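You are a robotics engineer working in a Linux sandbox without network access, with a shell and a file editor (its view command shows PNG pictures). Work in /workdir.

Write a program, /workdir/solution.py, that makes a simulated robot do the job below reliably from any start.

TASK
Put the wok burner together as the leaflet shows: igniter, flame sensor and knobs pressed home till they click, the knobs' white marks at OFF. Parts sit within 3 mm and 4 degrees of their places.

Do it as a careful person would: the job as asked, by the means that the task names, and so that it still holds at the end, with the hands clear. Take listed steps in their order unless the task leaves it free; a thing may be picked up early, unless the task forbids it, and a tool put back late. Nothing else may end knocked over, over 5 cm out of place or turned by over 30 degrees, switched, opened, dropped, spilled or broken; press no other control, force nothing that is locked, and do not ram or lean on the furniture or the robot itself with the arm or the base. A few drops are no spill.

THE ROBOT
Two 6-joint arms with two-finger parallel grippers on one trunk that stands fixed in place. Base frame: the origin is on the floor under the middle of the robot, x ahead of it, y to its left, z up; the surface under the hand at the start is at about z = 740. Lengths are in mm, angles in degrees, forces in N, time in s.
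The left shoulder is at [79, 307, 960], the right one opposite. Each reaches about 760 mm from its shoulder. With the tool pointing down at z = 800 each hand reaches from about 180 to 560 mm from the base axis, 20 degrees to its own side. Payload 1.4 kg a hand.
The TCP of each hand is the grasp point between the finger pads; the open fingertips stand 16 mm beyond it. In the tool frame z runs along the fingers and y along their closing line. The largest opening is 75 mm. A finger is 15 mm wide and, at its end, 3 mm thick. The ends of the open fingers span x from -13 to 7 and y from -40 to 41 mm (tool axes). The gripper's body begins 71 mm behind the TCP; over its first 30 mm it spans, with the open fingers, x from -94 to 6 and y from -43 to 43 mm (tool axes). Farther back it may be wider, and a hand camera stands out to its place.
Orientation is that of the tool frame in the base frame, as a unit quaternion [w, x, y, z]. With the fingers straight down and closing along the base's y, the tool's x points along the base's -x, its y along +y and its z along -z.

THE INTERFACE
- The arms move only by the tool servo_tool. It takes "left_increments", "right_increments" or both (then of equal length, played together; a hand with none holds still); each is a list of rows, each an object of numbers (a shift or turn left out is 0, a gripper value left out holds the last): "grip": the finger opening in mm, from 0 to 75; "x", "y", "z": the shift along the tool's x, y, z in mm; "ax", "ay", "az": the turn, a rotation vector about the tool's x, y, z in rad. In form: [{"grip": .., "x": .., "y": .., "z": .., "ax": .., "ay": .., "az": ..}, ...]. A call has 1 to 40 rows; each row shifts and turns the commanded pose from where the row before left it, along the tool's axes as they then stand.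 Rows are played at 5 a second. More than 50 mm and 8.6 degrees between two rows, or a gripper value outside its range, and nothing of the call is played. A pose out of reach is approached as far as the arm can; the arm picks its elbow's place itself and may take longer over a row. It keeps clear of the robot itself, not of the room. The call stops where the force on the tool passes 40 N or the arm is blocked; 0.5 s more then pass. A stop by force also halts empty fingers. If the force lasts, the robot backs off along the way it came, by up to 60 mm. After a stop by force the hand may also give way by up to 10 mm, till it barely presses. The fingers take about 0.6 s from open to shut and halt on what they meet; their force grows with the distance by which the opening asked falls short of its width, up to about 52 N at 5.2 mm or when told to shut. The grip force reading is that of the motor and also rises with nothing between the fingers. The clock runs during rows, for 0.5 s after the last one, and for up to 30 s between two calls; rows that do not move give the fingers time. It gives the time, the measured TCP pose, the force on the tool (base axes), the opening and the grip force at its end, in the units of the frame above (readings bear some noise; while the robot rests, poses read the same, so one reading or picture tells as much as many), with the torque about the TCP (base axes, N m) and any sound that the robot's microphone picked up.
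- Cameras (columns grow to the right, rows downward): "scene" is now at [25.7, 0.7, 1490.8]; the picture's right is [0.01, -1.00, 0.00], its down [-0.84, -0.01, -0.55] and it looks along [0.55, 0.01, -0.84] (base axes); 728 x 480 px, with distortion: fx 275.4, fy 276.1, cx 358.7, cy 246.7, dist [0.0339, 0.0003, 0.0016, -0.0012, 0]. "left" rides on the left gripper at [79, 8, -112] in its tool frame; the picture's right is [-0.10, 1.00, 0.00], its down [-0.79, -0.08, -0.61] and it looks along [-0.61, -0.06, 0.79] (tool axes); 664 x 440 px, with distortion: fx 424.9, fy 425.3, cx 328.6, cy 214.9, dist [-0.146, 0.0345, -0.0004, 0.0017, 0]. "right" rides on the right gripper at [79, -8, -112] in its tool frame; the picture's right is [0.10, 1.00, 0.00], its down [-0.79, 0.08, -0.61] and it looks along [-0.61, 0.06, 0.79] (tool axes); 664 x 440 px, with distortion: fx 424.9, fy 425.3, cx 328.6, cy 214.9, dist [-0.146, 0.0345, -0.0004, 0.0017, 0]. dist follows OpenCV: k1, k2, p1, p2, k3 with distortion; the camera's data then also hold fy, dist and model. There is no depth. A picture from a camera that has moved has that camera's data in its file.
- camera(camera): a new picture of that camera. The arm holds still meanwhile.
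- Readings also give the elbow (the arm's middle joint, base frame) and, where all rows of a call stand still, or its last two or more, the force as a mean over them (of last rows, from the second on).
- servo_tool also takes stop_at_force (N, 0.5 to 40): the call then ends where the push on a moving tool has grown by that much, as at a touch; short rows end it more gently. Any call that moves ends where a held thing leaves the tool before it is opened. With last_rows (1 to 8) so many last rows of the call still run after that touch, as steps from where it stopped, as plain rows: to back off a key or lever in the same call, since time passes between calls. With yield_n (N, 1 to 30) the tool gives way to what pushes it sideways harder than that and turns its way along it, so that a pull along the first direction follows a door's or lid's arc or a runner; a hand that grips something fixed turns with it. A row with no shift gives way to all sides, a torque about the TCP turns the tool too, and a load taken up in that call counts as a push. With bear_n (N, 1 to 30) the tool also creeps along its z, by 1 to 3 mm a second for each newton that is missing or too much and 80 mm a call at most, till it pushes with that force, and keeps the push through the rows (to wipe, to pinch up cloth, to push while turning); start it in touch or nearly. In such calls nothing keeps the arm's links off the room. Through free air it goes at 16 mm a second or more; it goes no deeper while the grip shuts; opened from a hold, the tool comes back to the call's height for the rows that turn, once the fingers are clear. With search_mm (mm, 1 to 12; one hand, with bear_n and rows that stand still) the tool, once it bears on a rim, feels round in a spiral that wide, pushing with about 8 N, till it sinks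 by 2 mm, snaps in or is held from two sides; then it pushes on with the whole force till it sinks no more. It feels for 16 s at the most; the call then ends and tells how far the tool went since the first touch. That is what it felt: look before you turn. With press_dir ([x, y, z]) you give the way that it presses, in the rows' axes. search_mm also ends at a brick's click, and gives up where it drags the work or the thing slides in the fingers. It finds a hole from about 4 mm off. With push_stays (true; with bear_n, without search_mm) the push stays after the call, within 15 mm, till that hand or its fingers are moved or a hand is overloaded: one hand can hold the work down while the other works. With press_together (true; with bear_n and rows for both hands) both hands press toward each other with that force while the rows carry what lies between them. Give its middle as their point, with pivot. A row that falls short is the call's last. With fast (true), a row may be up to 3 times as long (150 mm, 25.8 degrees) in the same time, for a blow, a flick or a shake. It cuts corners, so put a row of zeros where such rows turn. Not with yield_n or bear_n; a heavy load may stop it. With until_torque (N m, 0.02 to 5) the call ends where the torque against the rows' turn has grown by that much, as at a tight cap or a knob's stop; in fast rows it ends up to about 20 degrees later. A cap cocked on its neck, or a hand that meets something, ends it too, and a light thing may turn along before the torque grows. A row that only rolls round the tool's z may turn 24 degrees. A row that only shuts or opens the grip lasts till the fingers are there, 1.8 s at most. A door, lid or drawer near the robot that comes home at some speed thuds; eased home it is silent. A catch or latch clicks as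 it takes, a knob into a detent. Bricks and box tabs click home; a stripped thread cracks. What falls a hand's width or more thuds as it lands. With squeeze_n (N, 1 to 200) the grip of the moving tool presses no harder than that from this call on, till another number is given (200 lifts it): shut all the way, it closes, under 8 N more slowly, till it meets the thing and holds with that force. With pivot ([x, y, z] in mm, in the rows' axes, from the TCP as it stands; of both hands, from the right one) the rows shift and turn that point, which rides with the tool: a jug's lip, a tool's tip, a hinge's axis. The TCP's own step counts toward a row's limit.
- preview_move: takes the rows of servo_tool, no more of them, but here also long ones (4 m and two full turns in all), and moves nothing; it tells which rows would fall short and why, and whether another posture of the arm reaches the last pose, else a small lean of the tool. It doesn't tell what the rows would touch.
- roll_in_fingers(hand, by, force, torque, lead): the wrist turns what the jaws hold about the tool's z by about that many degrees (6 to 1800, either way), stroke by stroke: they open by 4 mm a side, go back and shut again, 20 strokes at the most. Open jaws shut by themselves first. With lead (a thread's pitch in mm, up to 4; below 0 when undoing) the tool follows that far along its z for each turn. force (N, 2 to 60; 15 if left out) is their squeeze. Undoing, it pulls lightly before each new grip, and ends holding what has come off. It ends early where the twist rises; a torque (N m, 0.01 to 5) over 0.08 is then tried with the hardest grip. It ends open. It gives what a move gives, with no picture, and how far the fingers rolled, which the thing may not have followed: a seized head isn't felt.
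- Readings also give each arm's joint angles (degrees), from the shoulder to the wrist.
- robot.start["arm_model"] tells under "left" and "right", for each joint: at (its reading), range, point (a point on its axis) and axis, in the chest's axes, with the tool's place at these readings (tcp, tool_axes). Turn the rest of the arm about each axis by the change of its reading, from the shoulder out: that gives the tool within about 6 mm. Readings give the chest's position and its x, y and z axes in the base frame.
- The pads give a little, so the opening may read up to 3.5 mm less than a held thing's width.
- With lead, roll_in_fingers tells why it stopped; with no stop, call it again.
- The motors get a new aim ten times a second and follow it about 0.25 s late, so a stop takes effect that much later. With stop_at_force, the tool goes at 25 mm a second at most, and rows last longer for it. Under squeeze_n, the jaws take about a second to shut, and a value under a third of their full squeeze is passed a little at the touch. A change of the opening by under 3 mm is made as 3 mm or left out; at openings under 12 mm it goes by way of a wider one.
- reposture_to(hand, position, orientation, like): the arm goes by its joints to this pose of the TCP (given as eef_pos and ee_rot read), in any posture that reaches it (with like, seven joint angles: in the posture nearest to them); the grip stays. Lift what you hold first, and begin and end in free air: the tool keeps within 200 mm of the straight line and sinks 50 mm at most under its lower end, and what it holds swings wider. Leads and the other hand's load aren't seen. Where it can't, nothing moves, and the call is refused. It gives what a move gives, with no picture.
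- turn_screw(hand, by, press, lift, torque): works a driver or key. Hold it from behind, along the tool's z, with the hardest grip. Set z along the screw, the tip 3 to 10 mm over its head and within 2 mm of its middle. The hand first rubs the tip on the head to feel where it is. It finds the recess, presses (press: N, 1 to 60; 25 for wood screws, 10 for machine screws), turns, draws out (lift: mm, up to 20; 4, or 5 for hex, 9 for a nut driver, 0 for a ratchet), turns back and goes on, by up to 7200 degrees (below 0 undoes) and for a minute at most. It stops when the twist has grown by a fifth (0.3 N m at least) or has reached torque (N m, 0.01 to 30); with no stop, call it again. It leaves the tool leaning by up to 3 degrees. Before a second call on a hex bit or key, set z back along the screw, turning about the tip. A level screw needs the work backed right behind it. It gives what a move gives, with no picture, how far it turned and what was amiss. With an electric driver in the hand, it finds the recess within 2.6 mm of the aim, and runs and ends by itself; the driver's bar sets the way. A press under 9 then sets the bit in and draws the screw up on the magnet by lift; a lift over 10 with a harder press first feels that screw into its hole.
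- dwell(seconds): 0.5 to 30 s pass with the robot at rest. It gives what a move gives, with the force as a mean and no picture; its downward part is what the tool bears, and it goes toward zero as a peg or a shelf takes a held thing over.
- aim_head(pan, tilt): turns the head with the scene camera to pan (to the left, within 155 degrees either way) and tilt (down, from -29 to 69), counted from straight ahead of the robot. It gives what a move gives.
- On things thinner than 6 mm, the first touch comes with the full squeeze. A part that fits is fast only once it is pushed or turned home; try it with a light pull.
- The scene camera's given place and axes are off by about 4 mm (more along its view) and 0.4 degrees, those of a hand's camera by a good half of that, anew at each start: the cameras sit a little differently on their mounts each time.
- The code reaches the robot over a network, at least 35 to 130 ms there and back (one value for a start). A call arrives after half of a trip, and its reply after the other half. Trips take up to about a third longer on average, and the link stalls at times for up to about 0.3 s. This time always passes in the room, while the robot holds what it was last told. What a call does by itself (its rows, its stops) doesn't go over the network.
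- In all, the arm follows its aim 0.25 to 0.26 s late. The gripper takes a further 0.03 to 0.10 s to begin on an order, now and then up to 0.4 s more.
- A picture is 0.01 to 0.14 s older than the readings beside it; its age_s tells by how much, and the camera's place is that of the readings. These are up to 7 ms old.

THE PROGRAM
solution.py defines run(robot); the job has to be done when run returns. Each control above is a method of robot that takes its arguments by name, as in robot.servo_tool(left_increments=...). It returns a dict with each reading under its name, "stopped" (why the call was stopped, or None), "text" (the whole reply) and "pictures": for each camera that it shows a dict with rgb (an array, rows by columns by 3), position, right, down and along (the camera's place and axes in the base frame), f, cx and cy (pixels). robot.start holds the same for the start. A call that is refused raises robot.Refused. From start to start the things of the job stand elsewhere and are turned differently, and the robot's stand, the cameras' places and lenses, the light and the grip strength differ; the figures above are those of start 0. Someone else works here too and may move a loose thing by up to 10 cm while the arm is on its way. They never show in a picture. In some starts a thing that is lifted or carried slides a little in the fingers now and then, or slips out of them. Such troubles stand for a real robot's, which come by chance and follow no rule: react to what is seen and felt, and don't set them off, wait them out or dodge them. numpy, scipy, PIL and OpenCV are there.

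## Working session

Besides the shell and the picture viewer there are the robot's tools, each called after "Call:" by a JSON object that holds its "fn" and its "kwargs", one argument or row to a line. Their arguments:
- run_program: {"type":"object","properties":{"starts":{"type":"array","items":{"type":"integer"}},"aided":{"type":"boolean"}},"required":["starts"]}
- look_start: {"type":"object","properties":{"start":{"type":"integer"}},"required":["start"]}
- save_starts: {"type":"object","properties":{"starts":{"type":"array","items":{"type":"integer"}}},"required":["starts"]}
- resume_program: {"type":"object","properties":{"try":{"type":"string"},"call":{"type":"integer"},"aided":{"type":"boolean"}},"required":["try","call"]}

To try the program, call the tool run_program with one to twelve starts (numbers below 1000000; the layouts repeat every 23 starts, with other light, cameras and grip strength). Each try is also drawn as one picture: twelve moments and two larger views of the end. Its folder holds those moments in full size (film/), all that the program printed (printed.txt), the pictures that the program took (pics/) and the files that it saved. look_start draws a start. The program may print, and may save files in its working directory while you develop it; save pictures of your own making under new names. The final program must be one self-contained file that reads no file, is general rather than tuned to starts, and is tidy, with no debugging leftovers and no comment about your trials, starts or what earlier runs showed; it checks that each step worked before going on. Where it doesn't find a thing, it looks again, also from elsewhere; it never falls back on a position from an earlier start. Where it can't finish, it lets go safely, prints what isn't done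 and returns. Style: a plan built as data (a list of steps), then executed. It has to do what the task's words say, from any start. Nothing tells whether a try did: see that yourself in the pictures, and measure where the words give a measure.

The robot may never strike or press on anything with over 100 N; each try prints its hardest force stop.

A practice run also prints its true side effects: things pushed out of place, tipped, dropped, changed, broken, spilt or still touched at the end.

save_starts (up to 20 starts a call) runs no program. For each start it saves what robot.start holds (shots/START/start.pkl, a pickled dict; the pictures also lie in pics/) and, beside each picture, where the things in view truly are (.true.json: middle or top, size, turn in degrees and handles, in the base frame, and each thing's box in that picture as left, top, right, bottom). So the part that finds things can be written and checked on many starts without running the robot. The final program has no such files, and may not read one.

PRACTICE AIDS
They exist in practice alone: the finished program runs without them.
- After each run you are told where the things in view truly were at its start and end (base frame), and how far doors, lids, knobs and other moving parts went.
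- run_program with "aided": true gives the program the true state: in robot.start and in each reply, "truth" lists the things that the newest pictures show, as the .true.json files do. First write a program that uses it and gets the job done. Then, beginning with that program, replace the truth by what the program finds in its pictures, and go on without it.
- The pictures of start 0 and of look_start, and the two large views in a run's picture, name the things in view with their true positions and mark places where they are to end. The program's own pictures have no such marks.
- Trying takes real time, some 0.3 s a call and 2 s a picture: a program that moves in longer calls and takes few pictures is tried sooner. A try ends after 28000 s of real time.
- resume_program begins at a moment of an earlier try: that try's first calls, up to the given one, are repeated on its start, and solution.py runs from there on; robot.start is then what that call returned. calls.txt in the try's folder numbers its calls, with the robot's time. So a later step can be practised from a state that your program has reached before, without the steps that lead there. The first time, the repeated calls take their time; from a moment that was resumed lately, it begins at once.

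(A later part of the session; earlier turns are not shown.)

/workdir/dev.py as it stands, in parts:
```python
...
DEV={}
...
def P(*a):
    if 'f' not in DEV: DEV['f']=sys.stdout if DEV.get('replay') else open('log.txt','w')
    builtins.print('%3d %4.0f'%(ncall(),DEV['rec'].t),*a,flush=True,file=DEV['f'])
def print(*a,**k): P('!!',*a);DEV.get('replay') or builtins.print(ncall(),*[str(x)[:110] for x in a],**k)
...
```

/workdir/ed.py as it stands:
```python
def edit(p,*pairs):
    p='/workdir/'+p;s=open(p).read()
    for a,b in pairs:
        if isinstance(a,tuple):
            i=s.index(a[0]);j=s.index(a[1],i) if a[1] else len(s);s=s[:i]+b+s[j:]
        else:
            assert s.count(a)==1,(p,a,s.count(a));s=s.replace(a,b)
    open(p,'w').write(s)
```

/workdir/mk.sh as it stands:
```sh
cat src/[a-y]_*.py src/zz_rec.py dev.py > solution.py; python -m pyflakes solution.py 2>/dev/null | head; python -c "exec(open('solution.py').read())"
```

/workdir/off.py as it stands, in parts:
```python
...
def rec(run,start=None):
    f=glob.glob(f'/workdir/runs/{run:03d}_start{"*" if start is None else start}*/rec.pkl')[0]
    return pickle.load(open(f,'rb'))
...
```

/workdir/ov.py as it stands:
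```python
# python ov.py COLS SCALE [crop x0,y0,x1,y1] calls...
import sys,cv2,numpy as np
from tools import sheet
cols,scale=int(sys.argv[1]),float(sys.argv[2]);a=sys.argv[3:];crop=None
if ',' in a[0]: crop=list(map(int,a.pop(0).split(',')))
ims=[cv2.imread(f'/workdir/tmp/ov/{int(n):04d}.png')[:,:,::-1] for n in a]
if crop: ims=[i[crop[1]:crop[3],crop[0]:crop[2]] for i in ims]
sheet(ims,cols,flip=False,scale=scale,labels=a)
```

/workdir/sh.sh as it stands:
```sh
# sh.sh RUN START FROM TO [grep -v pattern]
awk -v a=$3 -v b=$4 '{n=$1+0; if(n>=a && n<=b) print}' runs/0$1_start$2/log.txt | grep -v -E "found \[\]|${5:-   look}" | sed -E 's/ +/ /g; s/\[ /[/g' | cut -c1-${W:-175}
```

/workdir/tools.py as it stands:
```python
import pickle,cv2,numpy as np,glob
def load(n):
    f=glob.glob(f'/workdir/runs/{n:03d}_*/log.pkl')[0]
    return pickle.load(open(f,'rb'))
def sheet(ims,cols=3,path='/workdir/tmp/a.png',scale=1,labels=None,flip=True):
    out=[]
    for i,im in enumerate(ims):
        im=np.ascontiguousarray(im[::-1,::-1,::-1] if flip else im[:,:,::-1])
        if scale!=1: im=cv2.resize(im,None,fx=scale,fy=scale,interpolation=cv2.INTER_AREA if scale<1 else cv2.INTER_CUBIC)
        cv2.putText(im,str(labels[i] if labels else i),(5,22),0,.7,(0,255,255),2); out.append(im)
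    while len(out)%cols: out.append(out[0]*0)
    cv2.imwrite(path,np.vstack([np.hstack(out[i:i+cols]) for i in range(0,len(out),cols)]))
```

Call:
{"fn": "resume_program", "kwargs": {
  "try": "023_start0",
  "call": 106,
  "aided": true
}}

```text
start 0: the program ran to its end; ended at 347 s after 44 calls; force stops 0; side effects: none; picture: runs/024_start0/film.png
truly, at the start (base frame, mm): wok burner base middle [607.0, -52.0, 783.0], turned -99.0 degrees; burner body middle [580.0, 212.0, 762.0], turned -89.0 degrees; outer crown middle [420.0, 209.0, 752.0], turned -89.0 degrees; outer cap ring middle [497.0, 333.0, 750.0], turned -89.0 degrees; inner crown middle [607.0, 347.0, 758.0], turned -89.0 degrees; inner cap middle [382.0, 343.0, 751.0], turned -89.0 degrees; pan support middle [449.0, -300.0, 777.0], turned -91.0 degrees; pan support middle [448.0, -419.0, 777.0], turned -91.0 degrees; pan support middle [524.0, -300.0, 777.0], turned -91.0 degrees; pan support middle [523.0, -420.0, 777.0], turned -91.0 degrees; igniter pin middle [379.0, -296.0, 765.0], turned -91.0 degrees; flame sensor middle [378.0, -396.0, 765.0], turned -91.0 degrees; gas knob middle [787.0, -281.0, 755.0], turned 121.0 degrees; burner parts tray middle [483.0, -357.0, 750.0], turned -91.0 degrees; burner parts tray middle [494.0, 265.0, 745.0], turned -89.0 degrees
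truly, at the end (base frame, mm): wok burner base middle [428.0, -45.0, 783.0], turned -92.0 degrees; burner body middle [580.0, 212.0, 762.0], turned -89.0 degrees; outer crown middle [420.0, 209.0, 752.0], turned -89.0 degrees; outer cap ring middle [497.0, 333.0, 750.0], turned -89.0 degrees; inner crown middle [607.0, 347.0, 758.0], turned -89.0 degrees; inner cap middle [382.0, 343.0, 751.0], turned -89.0 degrees; pan support middle [449.0, -300.0, 777.0], turned -91.0 degrees; pan support middle [448.0, -420.0, 777.0], turned -91.0 degrees; pan support middle [524.0, -300.0, 777.0], turned -91.0 degrees; pan support middle [523.0, -420.0, 777.0], turned -91.0 degrees; igniter pin middle [379.0, -296.0, 765.0], turned -91.0 degrees; flame sensor middle [378.0, -396.0, 765.0], turned -91.0 degrees; gas knob middle [682.0, -356.0, 755.0], turned 117.0 degrees; gas knob middle [320.0, 13.0, 829.0], turned -95.0 degrees; burner parts tray middle [483.0, -357.0, 750.0], turned -91.0 degrees; burner parts tray middle [494.0, 265.0, 745.0], turned -89.0 degrees
Traceback (most recent call last):
  File "solution.py", line 1721, in carry
    back = self.take(part, first)
  File "solution.py", line 1872, in f
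    r=o(s,*a,**k)
  File "solution.py", line 1499, in take
    self.reach_round(arm, part, hop.hold, hop.grip)
    ~~~~~~~~~~~~~~~~^^^^^^^^^^^^^^^^^^^^^^^^^^^^^^^
  File "solution.py", line 1486, in reach_round
    raise Failed("it is not where it was")
<run_path>.Failed: it is not where it was

During handling of the above exception, another exception occurred:

Traceback (most recent call last):
  File "solution.py", line 1944, in run
    try: _run(rec)
         ~~~~^^^^^
  File "solution.py", line 1965, in _run
    experiment(job)
    ~~~~~~~~~~^^^^^
  File "solution.py", line 1968, in experiment
    execute(job,Step('knob',job.fit,(KNOB,),2))
    ~~~~~~~^^^^^^^^^^^^^^^^^^^^^^^^^^^^^^^^^^^^
  File "solution.py", line 1832, in execute
    step.action(*step.arguments)
    ~~~~~~~~~~~^^^^^^^^^^^^^^^^^
  File "solution.py", line 1872, in f
    r=o(s,*a,**k)
  File "solution.py", line 1806, in fit
    self.hands.carry(part, hop)
    ~~~~~~~~~~~~~~~~^^^^^^^^^^^
  File "solution.py", line 1733, in carry
    self.release(holder.arm, holder.grip)
    ~~~~~~~~~~~~^^^^^^^^^^^^^^^^^^^^^^^^^
  File "solution.py", line 1873, in f
    if after: after(s,r,*a,**k)
              ~~~~~^^^^^^^^^^^^
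  File "solution.py", line 1903, in <lambda>
    wrapm(Hands,'release',lambda s,r,arm,*g:DEV.get('part') and P('  released',off_txt(s.misplacement(DEV['part'],DEV['hop'].site)),tr()))
                                                                                                                  ~~~^^^^^^^
KeyError: 'hop'
```

```bash
cd /workdir; cut -c1-190 runs/024_start0/log.txt | sed -E 's/ +/ /g'; python - <<'E'
from off import *
s,log=rec(24,0)[:2]
for i,(n,k,e) in enumerate(log):
    t=[(t['centre'],t['yaw'],t['tilt']) for t in e.get('truth') or [] if 'knob' in t['name'] and t['centre'][0]>600]
    if 4<i<22 or i>36: print(i+107,n,e.get('right_eef_pos'),e.get('right_opening'),e.get('right_wrist_force'),t)
E
```

```text
109 231 look r f0.96 tray0.91 base0.91 panrt0.95 panrt0.92
109 231 found []
111 238 look r f0.96 tray0.95 panrt0.96 panrt0.96
111 238 found [('knoob', [783.0, -265.0, 740.0], 0.96)]
111 238 DRAG knoob [ 783. -265. 740.] right Pinch(width=23, spot=(0, 15, 26), axis=0) tilt 52 [[-0.51, -0.34, 0.79], [-0.52, 0.85, 0.03], [-0.68, -0.39, -0.62]]
112 250 reach_round r lag [ 0.7 -0.8 1.7] F [ 1.6 -1.4 0.2] [ 533.2 -450. 902.5] TRUE [ 787 -281 755] y121 t0
114 255 look r f0.81 knoob0.88
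117 260 steer err [-0.8 0.2 1.2 -0.2 -0.1 -0.3] lag [ 0.5 -0.9 4.8]
118 260 look r f0.83 knoob0.84
128 271 steer err [-1.4 -2.3 -0.2 -0.4 0.3 -0.5] lag [-1.5 -0.9 2.4]
129 272 draw_nearer r lag [-4.5 -0.9 -3.4] F [ 3.5 0.8 -0.5] [ 766.1 -283.5 782.2] TRUE [ 796 -284 763] y109 t27
130 278 draw_nearer r lag [-5.1 -0.6 -4.3] F [-0.4 -0.4 -1.8] [ 701.8 -286.9 786.1] TRUE [ 728 -287 761] y114 t21
131 279 draw_nearer r lag [-1.5 -0.3 -2. ] F [-1.9 0.3 0.1] [ 698.2 -287.2 783.8] TRUE [ 726 -288 755] y110 t0
132 281 draw_nearer r lag [ 0.3 -0.8 4.9] F [-1.6 -0.1 -1.9] [ 697.9 -286.4 808.9] TRUE [ 726 -288 755] y110 t0
135 287 look r f0.76 tray0.94
137 303 look r f0.96 tray0.93
139 306 look r f0.96 
141 311 look r f0.96 tray0.78 tray0.86 base0.80 panrt0.72 burdy0.49 innwn0.84
141 311 MADE OUT knob [ 717. -276. 757.] 0.96 [ 723.6 -273.6 754.1] tilt 0.3 yaw 112.1 [([726.0, -288.0, 755.0], 110.0, 0)]
141 311 TAKE knoob [ 724. -274. 739.] right w 13 lean 45 stop [108. 30. 70.] cost 25
144 341 look r f0.75 knoob0.00
149 346 look r f0.75 
150 346 END ['knoob']
112 servo_tool [533.2, -450.0, 902.5] 39.0 [1.6, -1.4, 0.2] [([787.0, -281.0, 755.0], 121.0, 0)]
113 servo_tool [716.3, -286.4, 818.7] 39.0 [-0.6, 0.1, 1.3] [([787.0, -281.0, 755.0], 121.0, 0)]
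114 camera None None None [([787.0, -281.0, 755.0], 121.0, 0)]
115 servo_tool [749.5, -284.6, 785.3] 39.0 [-3.5, 0.3, -0.1] [([787.0, -281.0, 755.0], 121.0, 0)]
116 servo_tool [746.6, -288.5, 780.2] 39.0 [10.9, 0.8, -1.9] [([787.0, -281.0, 755.0], 121.0, 0)]
117 servo_tool [749.4, -287.1, 786.7] 39.0 [5.6, 0.6, 0.0] [([787.0, -281.0, 755.0], 121.0, 0)]
118 camera None None None [([787.0, -281.0, 755.0], 121.0, 0)]
119 servo_tool [763.1, -286.1, 784.5] 39.0 [-2.9, 0.4, 1.8] [([787.0, -281.0, 755.0], 121.0, 0)]
120 servo_tool [762.0, -285.6, 775.6] 39.0 [-2.5, -0.5, 1.2] [([787.0, -281.0, 755.0], 121.0, 0)]
121 servo_tool [761.4, -283.9, 773.3] 39.0 [-8.2, -1.5, 1.6] [([787.0, -281.0, 755.0], 121.0, 0)]
122 servo_tool [763.9, -283.7, 778.8] 39.0 [-5.8, -0.4, 2.5] [([787.0, -281.0, 755.0], 121.0, 0)]
123 servo_tool [757.9, -283.1, 767.2] 39.0 [6.3, 0.1, -1.8] [([787.0, -281.0, 755.0], 121.0, 0)]
124 servo_tool [762.5, -283.2, 778.3] 39.0 [5.9, 0.8, -1.4] [([787.0, -281.0, 755.0], 121.0, 0)]
125 servo_tool [763.5, -283.2, 782.0] 39.0 [-6.4, 0.3, 0.7] [([787.0, -281.0, 755.0], 121.0, 0)]
126 servo_tool [763.3, -284.1, 778.6] 39.0 [-9.4, -0.5, 2.3] [([787.0, -281.0, 755.0], 121.0, 0)]
127 servo_tool [759.8, -285.2, 770.8] 39.0 [-8.4, -0.1, 2.4] [([787.0, -281.0, 755.0], 121.0, 0)]
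128 servo_tool [763.1, -283.5, 776.4] 39.0 [2.3, 0.1, -0.3] [([787.0, -281.0, 755.0], 121.0, 0)]
144 camera None None None [([682.0, -356.0, 755.0], 117.0, 0)]
145 servo_tool [687.8, -302.1, 818.2] 28.9 [-4.3, 0.6, 0.2] [([682.0, -356.0, 755.0], 117.0, 0)]
146 servo_tool [687.8, -302.1, 818.3] 28.9 [-2.8, -0.1, 0.7] [([682.0, -356.0, 755.0], 117.0, 0)]
147 servo_tool [675.2, -304.6, 828.4] 28.9 [7.3, -0.7, -0.1] [([682.0, -356.0, 755.0], 117.0, 0)]
148 servo_tool [648.6, -312.3, 857.7] 28.9 [3.7, -0.5, -0.2] [([682.0, -356.0, 755.0], 117.0, 0)]
149 camera None None None [([682.0, -356.0, 755.0], 117.0, 0)]
150 camera None None None [([682.0, -356.0, 755.0], 117.0, 0)]
```

```bash
cd /workdir && python - <<'E'
from ed import edit
edit('dev.py',("DEV.get('part') and P('  released'","DEV.get('part') and DEV.get('hop') and P('  released'"))
from off import *
s,log=rec(24,0)[:2]
for i,(n,k,e) in enumerate(log):
    t=[(t['centre'],t['yaw'],t['tilt']) for t in e.get('truth') or [] if 'knob' in t['name'] and t['centre'][0]>600]
    if 33<i<38: print(i+107,n,e.get('right_eef_pos'),e.get('right_opening'),t)
E
bash mk.sh
```

```text
141 camera None None [([726.0, -288.0, 755.0], 110.0, 0)]
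142 servo_tool [589.2, -405.1, 900.4] 28.9 [([726.0, -288.0, 755.0], 110.0, 0)]
143 servo_tool [686.0, -302.7, 816.6] 28.9 [([682.0, -356.0, 755.0], 117.0, 0)]
144 camera None None [([682.0, -356.0, 755.0], 117.0, 0)]
```

Call:
{"fn": "run_program", "kwargs": {
  "starts": [50,51,55,46,60,68],
  "aided": true
}}

```text
start 50: the program ran to its end; ended at 1208 s after 660 calls; force stops 0; side effects: none; picture: runs/025_start50/film.png
truly, at the start (base frame, mm): wok burner base middle [625.0, 51.0, 783.0], turned 177.0 degrees; burner body middle [580.0, 300.0, 762.0], turned -90.0 degrees; outer crown middle [420.0, 300.0, 752.0], turned -90.0 degrees; outer cap ring middle [500.0, 423.0, 750.0], turned -90.0 degrees; inner crown middle [610.0, 435.0, 758.0], turned -90.0 degrees; inner cap middle [385.0, 435.0, 751.0], turned -90.0 degrees; pan support middle [460.0, -198.0, 777.0], turned -90.0 degrees; pan support middle [460.0, -318.0, 777.0], turned -90.0 degrees; pan support middle [535.0, -198.0, 777.0], turned -90.0 degrees; pan support middle [535.0, -318.0, 777.0], turned -90.0 degrees; igniter pin middle [390.0, -195.0, 765.0], turned -90.0 degrees; flame sensor middle [390.0, -295.0, 765.0], turned -90.0 degrees; gas knob middle [622.0, -210.0, 759.0], turned 42.0 degrees; gas knob middle [731.0, -224.0, 755.0], turned 60.0 degrees; burner parts tray middle [495.0, 355.0, 745.0], turned -90.0 degrees; burner parts tray middle [495.0, -255.0, 750.0], turned -90.0 degrees
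truly, at the end (base frame, mm): wok burner base middle [626.0, 55.0, 783.0], turned 178.0 degrees; burner body middle [625.0, 26.0, 828.0], turned -107.0 degrees; outer crown middle [624.0, 26.0, 834.0], turned -119.0 degrees; outer cap ring middle [623.0, 25.0, 842.0], turned -148.0 degrees; inner crown middle [624.0, 26.0, 840.0], turned -151.0 degrees; inner cap middle [624.0, 26.0, 854.0], turned -137.0 degrees; pan support middle [568.0, 85.0, 843.0], turned 133.0 degrees; pan support middle [682.0, -35.0, 843.0], turned -46.0 degrees; pan support middle [565.0, -32.0, 843.0], turned -137.0 degrees; pan support middle [685.0, 82.0, 843.0], turned 43.0 degrees; igniter pin middle [697.0, 23.0, 831.0], turned -78.0 degrees; flame sensor middle [553.0, 27.0, 831.0], turned -93.0 degrees; gas knob middle [574.0, 166.0, 829.0], turned 178.0 degrees; gas knob middle [684.0, 163.0, 829.0], turned 177.0 degrees; burner parts tray middle [495.0, 355.0, 745.0], turned -90.0 degrees; burner parts tray middle [495.0, -255.0, 750.0], turned -90.0 degrees
359 Trying to fit the pan support: the hand is held up.
659 The burner is put together.

start 51: the program ran to its end; ended at 1384 s after 782 calls; force stops 0; side effects: none; picture: runs/025_start51/film.png
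truly, at the start (base frame, mm): wok burner base middle [642.0, 55.0, 783.0], turned -92.0 degrees; burner body middle [583.0, 303.0, 762.0], turned -92.0 degrees; outer crown middle [423.0, 310.0, 752.0], turned -92.0 degrees; outer cap ring middle [508.0, 430.0, 750.0], turned -92.0 degrees; inner crown middle [618.0, 437.0, 758.0], turned -92.0 degrees; inner cap middle [394.0, 446.0, 751.0], turned -92.0 degrees; pan support middle [448.0, -193.0, 777.0], turned -88.0 degrees; pan support middle [453.0, -313.0, 777.0], turned -88.0 degrees; pan support middle [523.0, -190.0, 777.0], turned -88.0 degrees; pan support middle [528.0, -310.0, 777.0], turned -88.0 degrees; igniter pin middle [378.0, -193.0, 765.0], turned -88.0 degrees; flame sensor middle [382.0, -293.0, 765.0], turned -88.0 degrees; gas knob middle [693.0, -185.0, 755.0], turned 18.0 degrees; gas knob middle [622.0, -312.0, 759.0], turned 88.0 degrees; burner parts tray middle [500.0, 362.0, 745.0], turned -92.0 degrees; burner parts tray middle [486.0, -249.0, 750.0], turned -88.0 degrees
truly, at the end (base frame, mm): wok burner base middle [640.0, 54.0, 783.0], turned -92.0 degrees; burner body middle [669.0, 53.0, 828.0], turned -167.0 degrees; outer crown middle [668.0, 54.0, 834.0], turned -135.0 degrees; outer cap ring middle [668.0, 54.0, 842.0], turned -150.0 degrees; inner crown middle [669.0, 54.0, 840.0], turned -153.0 degrees; inner cap middle [668.0, 54.0, 854.0], turned -153.0 degrees; pan support middle [613.0, 114.0, 843.0], turned 133.0 degrees; pan support middle [726.0, -7.0, 843.0], turned -46.0 degrees; pan support middle [609.0, -3.0, 843.0], turned -137.0 degrees; pan support middle [730.0, 110.0, 843.0], turned 42.0 degrees; igniter pin middle [673.0, 125.0, 831.0], turned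 -58.0 degrees; flame sensor middle [667.0, -19.0, 831.0], turned -57.0 degrees; gas knob middle [532.0, 113.0, 829.0], turned -93.0 degrees; gas knob middle [528.0, 3.0, 829.0], turned -92.0 degrees; burner parts tray middle [500.0, 362.0, 745.0], turned -92.0 degrees; burner parts tray middle [484.0, -249.0, 750.0], turned -88.0 degrees
521 Trying to fit the pan support: the hand is held up.
589 Trying to fit the knob: it is not where it was.
647 Trying to fit the knob: the hand is held up.
664 Trying to fit the knob: the hand is held up.
781 The burner is put together.

start 55: the program ran to its end; ended at 1322 s after 750 calls; force stops 0; side effects: none; picture: runs/025_start55/film.png
truly, at the start (base frame, mm): wok burner base middle [626.0, 46.0, 783.0], turned -87.0 degrees; burner body middle [592.0, 315.0, 762.0], turned -83.0 degrees; outer crown middle [434.0, 295.0, 752.0], turned -83.0 degrees; outer cap ring middle [498.0, 427.0, 750.0], turned -83.0 degrees; inner crown middle [605.0, 452.0, 758.0], turned -83.0 degrees; inner cap middle [382.0, 424.0, 751.0], turned -83.0 degrees; pan support middle [460.0, -198.0, 777.0], turned -90.0 degrees; pan support middle [460.0, -318.0, 777.0], turned -90.0 degrees; pan support middle [535.0, -198.0, 777.0], turned -90.0 degrees; pan support middle [535.0, -318.0, 777.0], turned -90.0 degrees; igniter pin middle [390.0, -195.0, 765.0], turned -90.0 degrees; flame sensor middle [390.0, -295.0, 765.0], turned -90.0 degrees; gas knob middle [621.0, -160.0, 759.0], turned -42.0 degrees; gas knob middle [701.0, -264.0, 755.0], turned 93.0 degrees; burner parts tray middle [501.0, 359.0, 745.0], turned -83.0 degrees; burner parts tray middle [495.0, -255.0, 750.0], turned -90.0 degrees
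truly, at the end (base frame, mm): wok burner base middle [622.0, 40.0, 783.0], turned -88.0 degrees; burner body middle [651.0, 41.0, 828.0], turned -136.0 degrees; outer crown middle [650.0, 41.0, 834.0], turned -119.0 degrees; outer cap ring middle [650.0, 40.0, 842.0], turned -136.0 degrees; inner crown middle [651.0, 40.0, 840.0], turned -138.0 degrees; inner cap middle [650.0, 41.0, 854.0], turned -138.0 degrees; pan support middle [712.0, -15.0, 843.0], turned -43.0 degrees; pan support middle [707.0, 102.0, 843.0], turned 47.0 degrees; pan support middle [591.0, 97.0, 843.0], turned 137.0 degrees; pan support middle [595.0, -20.0, 843.0], turned -133.0 degrees; igniter pin middle [649.0, 113.0, 831.0], turned -41.0 degrees; flame sensor middle [654.0, -31.0, 831.0], turned -55.0 degrees; gas knob middle [510.0, 91.0, 829.0], turned -88.0 degrees; gas knob middle [514.0, -19.0, 829.0], turned -89.0 degrees; burner parts tray middle [501.0, 359.0, 745.0], turned -83.0 degrees; burner parts tray middle [495.0, -255.0, 750.0], turned -90.0 degrees
400 Trying to fit the pan support: the hand is held up.
413 Trying to fit the pan support: the hand is held up.
426 Trying to fit the pan support: the hand is held up.
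749 The burner is put together.

start 46: the program ran to its end; ended at 1086 s after 612 calls; force stops 0; side effects: none; picture: runs/025_start46/film.png
truly, at the start (base frame, mm): wok burner base middle [607.0, -52.0, 783.0], turned -99.0 degrees; burner body middle [580.0, 212.0, 762.0], turned -89.0 degrees; outer crown middle [420.0, 209.0, 752.0], turned -89.0 degrees; outer cap ring middle [497.0, 333.0, 750.0], turned -89.0 degrees; inner crown middle [607.0, 347.0, 758.0], turned -89.0 degrees; inner cap middle [382.0, 343.0, 751.0], turned -89.0 degrees; pan support middle [449.0, -300.0, 777.0], turned -91.0 degrees; pan support middle [448.0, -419.0, 777.0], turned -91.0 degrees; pan support middle [524.0, -300.0, 777.0], turned -91.0 degrees; pan support middle [523.0, -420.0, 777.0], turned -91.0 degrees; igniter pin middle [379.0, -296.0, 765.0], turned -91.0 degrees; flame sensor middle [378.0, -396.0, 765.0], turned -91.0 degrees; gas knob middle [787.0, -281.0, 755.0], turned 121.0 degrees; gas knob middle [599.0, -445.0, 759.0], turned 145.0 degrees; burner parts tray middle [494.0, 265.0, 745.0], turned -89.0 degrees; burner parts tray middle [483.0, -357.0, 750.0], turned -91.0 degrees
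truly, at the end (base frame, mm): wok burner base middle [610.0, -52.0, 783.0], turned -100.0 degrees; burner body middle [639.0, -56.0, 828.0], turned -129.0 degrees; outer crown middle [639.0, -56.0, 834.0], turned -111.0 degrees; outer cap ring middle [639.0, -55.0, 842.0], turned -174.0 degrees; inner crown middle [639.0, -56.0, 840.0], turned -140.0 degrees; inner cap middle [638.0, -56.0, 854.0], turned -142.0 degrees; pan support middle [591.0, 10.0, 843.0], turned 125.0 degrees; pan support middle [707.0, -9.0, 843.0], turned 35.0 degrees; pan support middle [572.0, -105.0, 843.0], turned -145.0 degrees; pan support middle [687.0, -125.0, 843.0], turned -53.0 degrees; igniter pin middle [652.0, 14.0, 831.0], turned -69.0 degrees; flame sensor middle [627.0, -128.0, 831.0], turned -118.0 degrees; gas knob middle [492.0, -87.0, 829.0], turned -100.0 degrees; gas knob middle [511.0, 21.0, 829.0], turned -103.0 degrees; burner parts tray middle [483.0, -357.0, 750.0], turned -91.0 degrees; burner parts tray middle [494.0, 265.0, 745.0], turned -89.0 degrees
611 The burner is put together.

start 60: the program ran to its end; ended at 1276 s after 731 calls; force stops 0; side effects: none; picture: runs/025_start60/film.png
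truly, at the start (base frame, mm): wok burner base middle [639.0, 49.0, 783.0], turned -91.0 degrees; burner body middle [596.0, 289.0, 762.0], turned -96.0 degrees; outer crown middle [437.0, 305.0, 752.0], turned -96.0 degrees; outer cap ring middle [528.0, 420.0, 750.0], turned -96.0 degrees; inner crown middle [639.0, 421.0, 758.0], turned -96.0 degrees; inner cap middle [415.0, 443.0, 751.0], turned -96.0 degrees; pan support middle [460.0, -198.0, 777.0], turned -90.0 degrees; pan support middle [460.0, -318.0, 777.0], turned -90.0 degrees; pan support middle [535.0, -198.0, 777.0], turned -90.0 degrees; pan support middle [535.0, -318.0, 777.0], turned -90.0 degrees; igniter pin middle [390.0, -195.0, 765.0], turned -90.0 degrees; flame sensor middle [390.0, -295.0, 765.0], turned -90.0 degrees; gas knob middle [700.0, -280.0, 755.0], turned 119.0 degrees; gas knob middle [600.0, -263.0, 759.0], turned 19.0 degrees; burner parts tray middle [517.0, 353.0, 745.0], turned -96.0 degrees; burner parts tray middle [495.0, -255.0, 750.0], turned -90.0 degrees
truly, at the end (base frame, mm): wok burner base middle [637.0, 44.0, 783.0], turned -91.0 degrees; burner body middle [667.0, 43.0, 828.0], turned -125.0 degrees; outer crown middle [666.0, 43.0, 834.0], turned -126.0 degrees; outer cap ring middle [665.0, 43.0, 842.0], turned -151.0 degrees; inner crown middle [666.0, 42.0, 840.0], turned -93.0 degrees; inner cap middle [665.0, 43.0, 854.0], turned -155.0 degrees; pan support middle [610.0, 103.0, 843.0], turned 133.0 degrees; pan support middle [727.0, 101.0, 843.0], turned 43.0 degrees; pan support middle [607.0, -14.0, 843.0], turned -136.0 degrees; pan support middle [725.0, -17.0, 843.0], turned -46.0 degrees; igniter pin middle [669.0, 115.0, 831.0],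 turned -74.0 degrees; flame sensor middle [666.0, -29.0, 831.0], turned -59.0 degrees; gas knob middle [526.0, -9.0, 829.0], turned -92.0 degrees; gas knob middle [529.0, 101.0, 829.0], turned -91.0 degrees; burner parts tray middle [517.0, 353.0, 745.0], turned -96.0 degrees; burner parts tray middle [495.0, -255.0, 750.0], turned -90.0 degrees
248 Trying to fit the inner crown: it is not where it was.
620 Trying to fit the knob: the hand is held up.
730 The burner is put together.

start 68: the program ran to its end; ended at 1037 s after 582 calls; force stops 0; side effects: none; picture: runs/025_start68/film.png
truly, at the start (base frame, mm): wok burner base middle [658.0, 53.0, 783.0], turned 5.0 degrees; burner body middle [593.0, 302.0, 762.0], turned -90.0 degrees; outer crown middle [433.0, 301.0, 752.0], turned -90.0 degrees; outer cap ring middle [512.0, 425.0, 750.0], turned -90.0 degrees; inner crown middle [622.0, 438.0, 758.0], turned -90.0 degrees; inner cap middle [397.0, 436.0, 751.0], turned -90.0 degrees; pan support middle [460.0, -198.0, 777.0], turned -90.0 degrees; pan support middle [460.0, -318.0, 777.0], turned -90.0 degrees; pan support middle [535.0, -198.0, 777.0], turned -90.0 degrees; pan support middle [535.0, -318.0, 777.0], turned -90.0 degrees; igniter pin middle [390.0, -195.0, 765.0], turned -90.0 degrees; flame sensor middle [390.0, -295.0, 765.0], turned -90.0 degrees; gas knob middle [624.0, -154.0, 759.0], turned 19.0 degrees; gas knob middle [608.0, -241.0, 759.0], turned -40.0 degrees; burner parts tray middle [495.0, -255.0, 750.0], turned -90.0 degrees; burner parts tray middle [508.0, 357.0, 745.0], turned -90.0 degrees
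truly, at the end (base frame, mm): wok burner base middle [651.0, 50.0, 783.0], turned 3.0 degrees; burner body middle [649.0, 80.0, 828.0], turned -130.0 degrees; outer crown middle [648.0, 80.0, 834.0], turned -98.0 degrees; outer cap ring middle [648.0, 80.0, 842.0], turned -143.0 degrees; inner crown middle [648.0, 80.0, 840.0], turned -130.0 degrees; inner cap middle [647.0, 81.0, 854.0], turned -130.0 degrees; pan support middle [588.0, 135.0, 843.0], turned 138.0 degrees; pan support middle [704.0, 142.0, 843.0], turned 48.0 degrees; pan support middle [594.0, 19.0, 843.0], turned -132.0 degrees; pan support middle [711.0, 25.0, 843.0], turned -42.0 degrees; igniter pin middle [578.0, 76.0, 831.0], turned -72.0 degrees; gas knob middle [602.0, -63.0, 829.0], turned 6.0 degrees; gas knob middle [712.0, -57.0, 829.0], turned 3.0 degrees; burner parts tray middle [508.0, 357.0, 745.0], turned -90.0 degrees; burner parts tray middle [495.0, -255.0, 750.0], turned -90.0 degrees
581 The burner is put together.
```

```bash
cd /workdir; cat ev.py; python - <<'E'
from off import *
s,log=rec(25,68)[:2]
print([t for t in log[-1][2]['truth'] if 'knob' in t['name']][0])
for i,(n,k,e) in list(enumerate(log))[::-1]:
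    t=[(t['centre'],t['yaw'],t['tilt']) for t in e.get('truth') or [] if 'sensor' in t['name'] or 'base' in t['name']]
    if len(t)==2: print(i,t);break
E
python ev.py 25
```

```text
# python ev.py RUN [START]: slips, stops, short rows; and where a slipped thing is next seen
import off,sys,glob,numpy as np,pickle
for f in sorted(glob.glob('/workdir/runs/%03d_start%s/rec.pkl'%(int(sys.argv[1]),sys.argv[2] if len(sys.argv)>2 else '*'))):
    s,log=pickle.load(open(f,'rb'))[:2];print(f.split('/')[-2],len(log));prev=None;short=[]
    for i,(n,k,e) in enumerate(log,1):
        if 'left_eef_pos' not in e: continue
        if 'out of reach' in e['text']: short.append(i)
        if e.get('heard') and 'snap' not in str(e['heard']): print('  ',i,'heard',e['heard'])
        if e.get('stopped'):
            sd='left' if 'left' in ''.join(k) else 'right';print('  ',i,e['stopped'][:62],'from',np.array(prev[sd+'_eef_pos'],int),'to',np.array(e[sd+'_eef_pos'],int),end=' ')
            p=np.array(prev[sd+'_eef_pos']);held=[t for _,_,d in log[max(i-4,0):i-1] for t in d.get('truth') or [] if 'base' not in t['name'] and 'tray' not in t['name']]
            if held and 'held thing' in e['stopped']:
                h=min(held[::-1],key=lambda t:np.linalg.norm(t['centre']-p));print(h['name'],h['centre'],end=' ->')
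                old=[t['centre'] for _,_,d in log[:i-1] for t in d.get('truth') or [] if t['name']==h['name']];out=[]
                for _,_,d in log[i-1:i+25]:
                    for t in d.get('truth') or []:
                        if t['name']==h['name'] and (t['centre'] not in old) and len(out)<3: old.append(t['centre']);out.append((t['centre'],t['yaw'],t['tilt']))
                print(out,end='')
            print()
        if n=='servo_tool': prev=e
    if short: print('   short',short)
{'name': 'gas knob', 'centre': [602.0, -63.0, 829.0], 'size': [42.0, 42.0, 30.0], 'yaw': 6.0, 'tilt': 0, 'foot_top_z': [814.0, 844.0]}
545 [([436.0, 52.0, 783.0], 0.0, 0), ([508.0, 82.0, 831.0], -45.0, 0)]
025_start46 612
025_start50 660
025_start51 782
025_start55 750
025_start60 731
025_start68 582
```

```bash
cd /workdir && bash sh.sh 25 55 385 440 | cut -c1-150 | head -50
```

```text
388 650 released [0.9 0. -0.4] tilt 0.2 yaw -0.6 TRUE [406 -4 843] y-139 t0
388 650 TAKE panrt [388. -10. 810.] left w 12 lean 35 last [74. 104. 70.] cost 10
400 679 released [0.9 0. 0.1] tilt 0.4 yaw -0.2 TRUE [405 -3 843] y-138 t0
400 679 !! Trying to fit the pan support: the hand is held up.
402 689 TAKE panrt [388. -11. 811.] left w 12 lean 25 last [74. 104. 70.] cost 12
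413 711 released [0.9 -0. -0. ] tilt 0.4 yaw 0.1 TRUE [405 -4 843] y-138 t0
413 711 !! Trying to fit the pan support: the hand is held up.
415 721 TAKE panrt [388. -11. 811.] left w 12 lean 35 last [74. 104. 70.] cost 15
426 744 released [0.9 -0.1 -0. ] tilt 0.5 yaw 0.1 TRUE [405 -3 843] y-138 t0
426 744 !! Trying to fit the pan support: the hand is held up.
428 754 TAKE panrt [388. -11. 811.] right w 12 lean 15 stop [108. 30. 70.] cost 16
432 765 steer err [0.2 -0.5 1.6 -0. 0. 0.1] lag [0.4 -0.4 1. ]
436 769 steer err [0.5 -0.1 0.3 0. -0. -0.1] lag [1.7 -0.5 0. ]
438 770 held: opening 11.8 vs plan [-0.2 -0.8 0.7] tilt 0.1 yaw 0.1
```

```bash
cd /workdir && cat > calls.py <<'E'
# python calls.py RUN START FROM TO: readings per call
import off,sys,numpy as np
run,st,a,b=map(int,sys.argv[1:5]);s,log=off.rec(run,st)[:2];c0=int(sys.argv[5]) if len(sys.argv)>5 else 0
for i in range(a,b+1):
    n,k,e=log[i-1-c0]
    if n=='camera': print(i,'cam',k['camera']);continue
    for sd in ('left','right'):
        if sd+'_increments' in k:
            r=k[sd+'_increments'];print(i,sd[0],len(r),'rows',np.array([sum(x.get(c,0) for x in r) for c in 'xyz']).round(1),e[sd+'_eef_pos'],'F',e[sd+'_wrist_force'],'o',e[sd+'_opening'],np.array(e[sd+'_joint angles'])[[0,1,3,4,5,6]].round(),e['stopped'] or '',e.get('heard') or '')
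E
python calls.py 25 55 389 398; python calls.py 25 55 403 410; cat rp.py
```

```text
389 r 28 rows [ 233.1 -391.2 -118.8] [270.2, -427.7, 985.0] F [1.9, -0.1, 0.4] o 27.7 [-32.  -7. 109.  66.  86. -10.]  
390 l 1 rows [0 0 0] [299.6, 429.4, 991.0] F [0.5, 1.2, -0.2] o 27.9 [-26.  -8. 109.  60.  90. -15.]  
391 l 40 rows [-326.9  -70.6  172.9] [343.9, 53.5, 922.1] F [0.5, 0.5, -0.3] o 27.9 [  35.   32.   76.   84.   62. -111.]  
392 l 6 rows [28.3 51.1 26.9] [380.1, 20.9, 881.9] F [-2.5, 0.8, -0.2] o 27.9 [  36.   46.   63.   83.   62. -110.]  
393 cam left
394 l 15 rows [-8.1 53.3  6.4] [395.8, -8.8, 881.3] F [-0.9, 4.0, 1.3] o 27.5 [  37.   50.   56.   82.   60. -108.]  
395 l 3 rows [  4.3 -21.3  -3.7] [394.3, -6.1, 879.3] F [1.9, -0.3, 2.8] o 27.9 [  37.   50.   57.   82.   60. -108.]  
396 l 1 rows [ 1.4 -3.1  1.4] [392.4, -5.7, 877.7] F [-1.0, 1.4, 0.1] o 27.9 [  37.   50.   57.   82.   60. -108.]  
397 l 1 rows [0 0 0] [392.3, -6.1, 877.8] F [-1.4, 0.9, 0.8] o 27.9 [  37.   50.   57.   82.   60. -108.]  
398 l 5 rows [ -2.2 -11.  -17. ] [392.0, 5.0, 891.5] F [1.8, -1.8, -0.1] o 27.9 [  36.   48.   58.   84.   60. -109.]  
403 l 1 rows [0 0 0] [297.9, 428.9, 991.0] F [1.5, 0.1, -0.6] o 27.9 [-26.  -8. 110.  60.  89. -15.]  
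404 l 40 rows [-378.1  -54.8  155.5] [376.6, 33.0, 922.1] F [-0.9, 1.5, -0.1] o 27.9 [  38.   38.   65.   84.   72. -105.]  
405 l 3 rows [12.8 19.  23.3] [389.3, 20.3, 895.4] F [-1.3, 1.4, -0.2] o 27.9 [  39.   43.   63.   81.   72. -105.]  
406 cam left
407 l 13 rows [ 1.6 46.1  5.5] [407.8, -2.4, 892.4] F [-6.6, 5.6, 0.2] o 27.7 [  39.   47.   58.   79.   70. -105.]  
408 l 3 rows [ -1.1 -16.2  -2.9] [405.9, -1.5, 890.7] F [5.8, -3.6, 1.4] o 27.9 [  39.   46.   59.   79.   70. -105.]  
409 l 1 rows [-0.3 -1.9  1.9] [404.1, -1.3, 888.8] F [-3.5, 2.5, -0.4] o 27.9 [  39.   46.   59.   78.   70. -105.]  
410 l 1 rows [0 0 0] [404.3, -1.4, 888.9] F [-1.4, 0.9, 0.7] o 27.9 [  39.   46.   59.   78.   70. -105.]  
# exact replay: python rp.py RUN START FROM UPTO -> tmp/ov/CALL.png overlays, tmp/st/CALL.pkl states (before each look)
# begins at the last job pickle at or before FROM; NEW=1 uses the current solution.py
import sys,glob,os,pickle,shutil,io
import off
from off import Replay
run_,start,frm,upto=map(int,sys.argv[1:5])
d=glob.glob(f'/workdir/runs/{run_:03d}_start{start}')[0]
src=open('/workdir/solution.py' if os.environ.get('NEW') else d+'/solution.py').read()
exec(compile(src,'sol','exec'))
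for p in ('tmp/ov','tmp/st'): shutil.rmtree(p,ignore_errors=True);os.makedirs(p)
class Rp(Replay):
    t=0
    def __init__(s,*a):
        super().__init__(*a);s.full=s.log;s.log=[];s.Refused=KeyError
    def __getattr__(s,name):
        def f(**kw):
            if ncall()>=upto or len(s.log)>=len(s.full): sys.stdout.flush();os._exit(0)
            n,k,e=s.full[len(s.log)]
            assert n==name,(n,name,len(s.log))
            s.log.append((n,k,e));s.last=off.unpack(e);s.t=e.get('time_s',s.t);return s.last
        return f
r=Rp(run_,start);DEV['replay']=True;DEV['dir']='tmp/st'
def before(s,arm,gripping=False,**k):
    if ncall()+1>=frm: open(f'tmp/st/{ncall()+1:04d}.pkl','wb').write(dumps((s,arm,gripping,r.full[len(r.log)][2])))
wrapm(Scene,'look',before=before)
def on_look(s,arm,pic):
    if ncall()>=frm: cv2.imwrite(f'tmp/ov/{ncall():04d}.png',off.overlay(s,arm,pic,2)[:,:,::-1])
DEV['on_look']=on_look
jobs=[f for f in sorted(glob.glob(d+'/job_*.pkl')) if int(f[-8:-4])<=frm]
if jobs:
    DEV['rec']=r;job,n=loads(open(jobs[-1],'rb').read());DEV['job']=job
    c0=loads(base64.b64decode(STATE))[1] if 'STATE' in globals() else 0
    DEV['call0']=c0;r.log=r.full[:n-c0]
    for step in build_plan(job)[2+len(job.fitted):]: execute(*([job,step] if execute.__code__.co_argcount==2 else [step]))
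else: run(r)
```

```bash
cd /workdir && python - <<'E'
from off import *
s,log=rec(25,55)[:2]
for i in (391,392,394,395,404,405,407):
    n,k,e=log[i-1];print(i,[l for l in e['text'].split('\n') if not any(l.startswith(p) for p in ('time','left_','right_','chest','head','truth'))])
E
grep -n "steer\|look\|TAKE" runs/025_start55/log.txt | awk -F: '{print $2}' | awk '$1>=386 && $1<=410' | cut -c1-150
```

```text
391 ["left joints allow a turn about the tool's z of: [0.0, -50.0]"]
392 ["left joints allow a turn about the tool's z of: [0.0, -30.0]"]
394 ["left joints allow a turn about the tool's z of: [0.0, -40.0]"]
395 ["left joints allow a turn about the tool's z of: [10.0, -30.0]"]
404 ["left joints allow a turn about the tool's z of: [10.0, -30.0]"]
405 ["left joints allow a turn about the tool's z of: [10.0, -40.0]"]
407 ["left joints allow a turn about the tool's z of: [10.0, -50.0]"]
388  650    look r f0.43 tray0.92 tray0.66 base0.90 flaor0.75 panrt0.73 outwn0.79 innap0.46 outng0.80 burdy0.87
388  650 TAKE panrt [388. -10. 810.] left w 12 lean 35 last [ 74. 104.  70.] cost 10
393  669    look l f0.51 tray0.90 base0.87 panrt0.59 outng0.85
400  679    look l f0.60 tray0.89 base0.82 panrt0.76
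402  689 TAKE panrt [388. -11. 811.] left w 12 lean 25 last [ 74. 104.  70.] cost 12
406  701    look l f0.67 tray0.93 base0.89 flaor0.66 panrt0.78 outng0.82
```

```bash
cd /workdir && timeout 500 python rp.py 25 55 393 407 > /dev/null; ls tmp/ov; python ov.py 2 0.5 393 406
```

```text
0393.png
0400.png
0406.png
```

View /workdir/tmp/a.png

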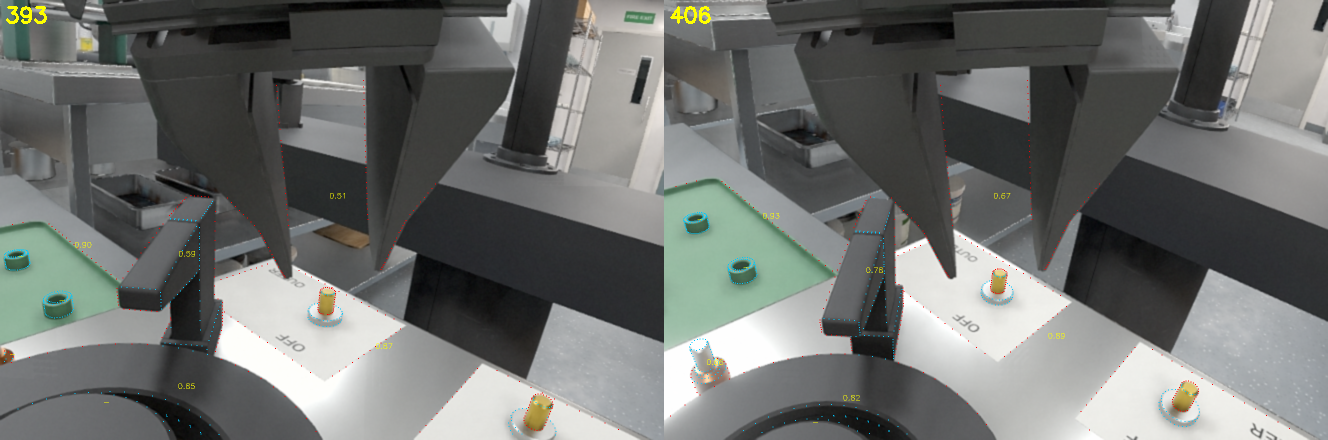

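```bash
cd /workdir && f(){ echo "== $1 $2"; bash sh.sh 25 $1 $2 $3 xxxx| cut -c1-130 | grep -v "   look\|^$" | tail -${4:-8}; }; f 50 335 360; f 51 500 522; f 51 630 648; f 51 649 665; f 60 600 621
```

```text
== 50 335
353 626 sink r lag [-1.4 3.1 1.1] F [2.8 0.3 -0.3] off [0.7 -0.9 0.4] tilt 0.5 yaw 0.0 TRUE [534 -317 779] y-90 t1
354 626 look r f0.84 tray0.93 panrt0.93 panrt0.95
354 626 load [3.1 -0.6 82.5] open 11.6 off [2.2 -0.7 1. ] tilt 0.9 yaw -0.1
354 626 put -> None [2.2 -0.7 1. ] tilt 0.9 yaw -0.1
359 631 look r f0.90 tray0.95 panrt0.91 panrt0.88
359 631 released [2.4 -0.2 -1.3] tilt 0.8 yaw 0.1 TRUE [535 -317 777] y-90 t0
359 631 !! Trying to fit the pan support: the hand is held up.
360 637 TAKE panrt [525. -348. 743.] right w 12 lean 35 last [-74. -44. 70.] cost 12
== 51 500
515 849 sink r lag [0.9 -0.2 1.5] F [-2.2 0. -1.1] off [0.5 -1.8 1.7] tilt 0.4 yaw -0.3 TRUE [522 -191 779] y-88 t1
516 849 look r f0.78 tray0.93 panrt0.78 knoob0.87
516 849 load [35.2 0.3 60.3] open 11.7 off [0.6 -1.6 1.9] tilt 0.2 yaw -0.1
516 849 put -> None [0.6 -1.6 1.9] tilt 0.2 yaw -0.1
521 854 look r f0.75 tray0.94 base0.89 panrt0.89 knoob0.92
521 854 released [-0.4 -1. 2.9] tilt 1.5 yaw 0.3 TRUE [522 -190 777] y-88 t0
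521 854 !! Trying to fit the pan support: the hand is held up.
522 862 TAKE panrt [529. -197. 747.] right w 12 lean 30 last [74. -44. 70.] cost 9
== 51 630
633 1064 TAKE knoob [459. -39. 811.] right w 42 lean 5 last [-55. -110. 74.] cost 12
636 1079 look r f0.46 base0.83 panrt0.94 flaor0.74 panrt0.86 knoob0.71 innap0.67 outwn0.75 burdy0.75 outng0.66
637 1082 steer err [-0.8 -0.4 1.3 -0.1 -0. -0.3] lag [0.4 3.1 -2.8]
638 1082 look r f0.69 base0.78 panrt0.91 flaor0.85 knoob0.77 outwn0.84 burdy0.83
647 1092 look r f0.47 base0.85 panrt0.94 flaor0.73 panrt0.88 knoob0.77 innap0.44 outwn0.71 burdy0.76 outng0.64
647 1092 released [0. 0.9 0.3] tilt 0.4 yaw 1.3 TRUE [457 -52 825] y59 t0
647 1092 !! Trying to fit the knob: the hand is held up.
648 1100 TAKE knoob [459. -38. 811.] left w 42 lean 0 last [-55. -110. 74.] cost 13
== 51 649
651 1116 look l f0.42 base0.87 panrt0.92 flaor0.80 panrt0.89 knoob0.77 innap0.50 outwn0.82 burdy0.85 outng0.70
655 1123 steer err [0.3 1.8 -2.3 0.6 0.5 0.2] lag [2.6 -0.1 3.8]
656 1123 look l f0.63 tray0.84 base0.87 flaor0.85 panrt0.87 knoob0.73 outwn0.83 burdy0.77
664 1133 look l f0.47 tray0.87 base0.91 panrt0.89 flaor0.74 panrt0.91 knoob0.78 innap0.69 outwn0.81 burdy0.86 outng0.53
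664 1133 released [0.1 0.8 0.3] tilt 0.6 yaw 1.1 TRUE [457 -52 825] y59 t0
664 1133 !! Trying to fit the knob: the hand is held up.
665 1140 TAKE knoob [459. -38. 811.] right w 42 lean 5 last [-55. -110. 74.] cost 14
== 60 600
604 1033 TAKE knoob [710. -254. 740.] right w 42 lean 40 stop [108. 30. 70.] cost 24
607 1054 look r f0.94 tray0.92 knoob0.89
608 1057 steer err [0. 0.8 2.8 -0.2 -0.1 -0.2] lag [0.2 1.8 -4.8]
609 1057 look r f0.97 tray0.90 knoob0.85
620 1068 look r f0.95 tray0.92 knoob0.90
620 1068 released [0. 0. 0.] tilt 0.0 yaw 0.0 TRUE [336 108 829] y-91 t0
620 1068 !! Trying to fit the knob: the hand is held up.
621 1075 TAKE knoob [712. -253. 740.] right w 13 lean 45 stop [108. 30. 70.] cost 25
```

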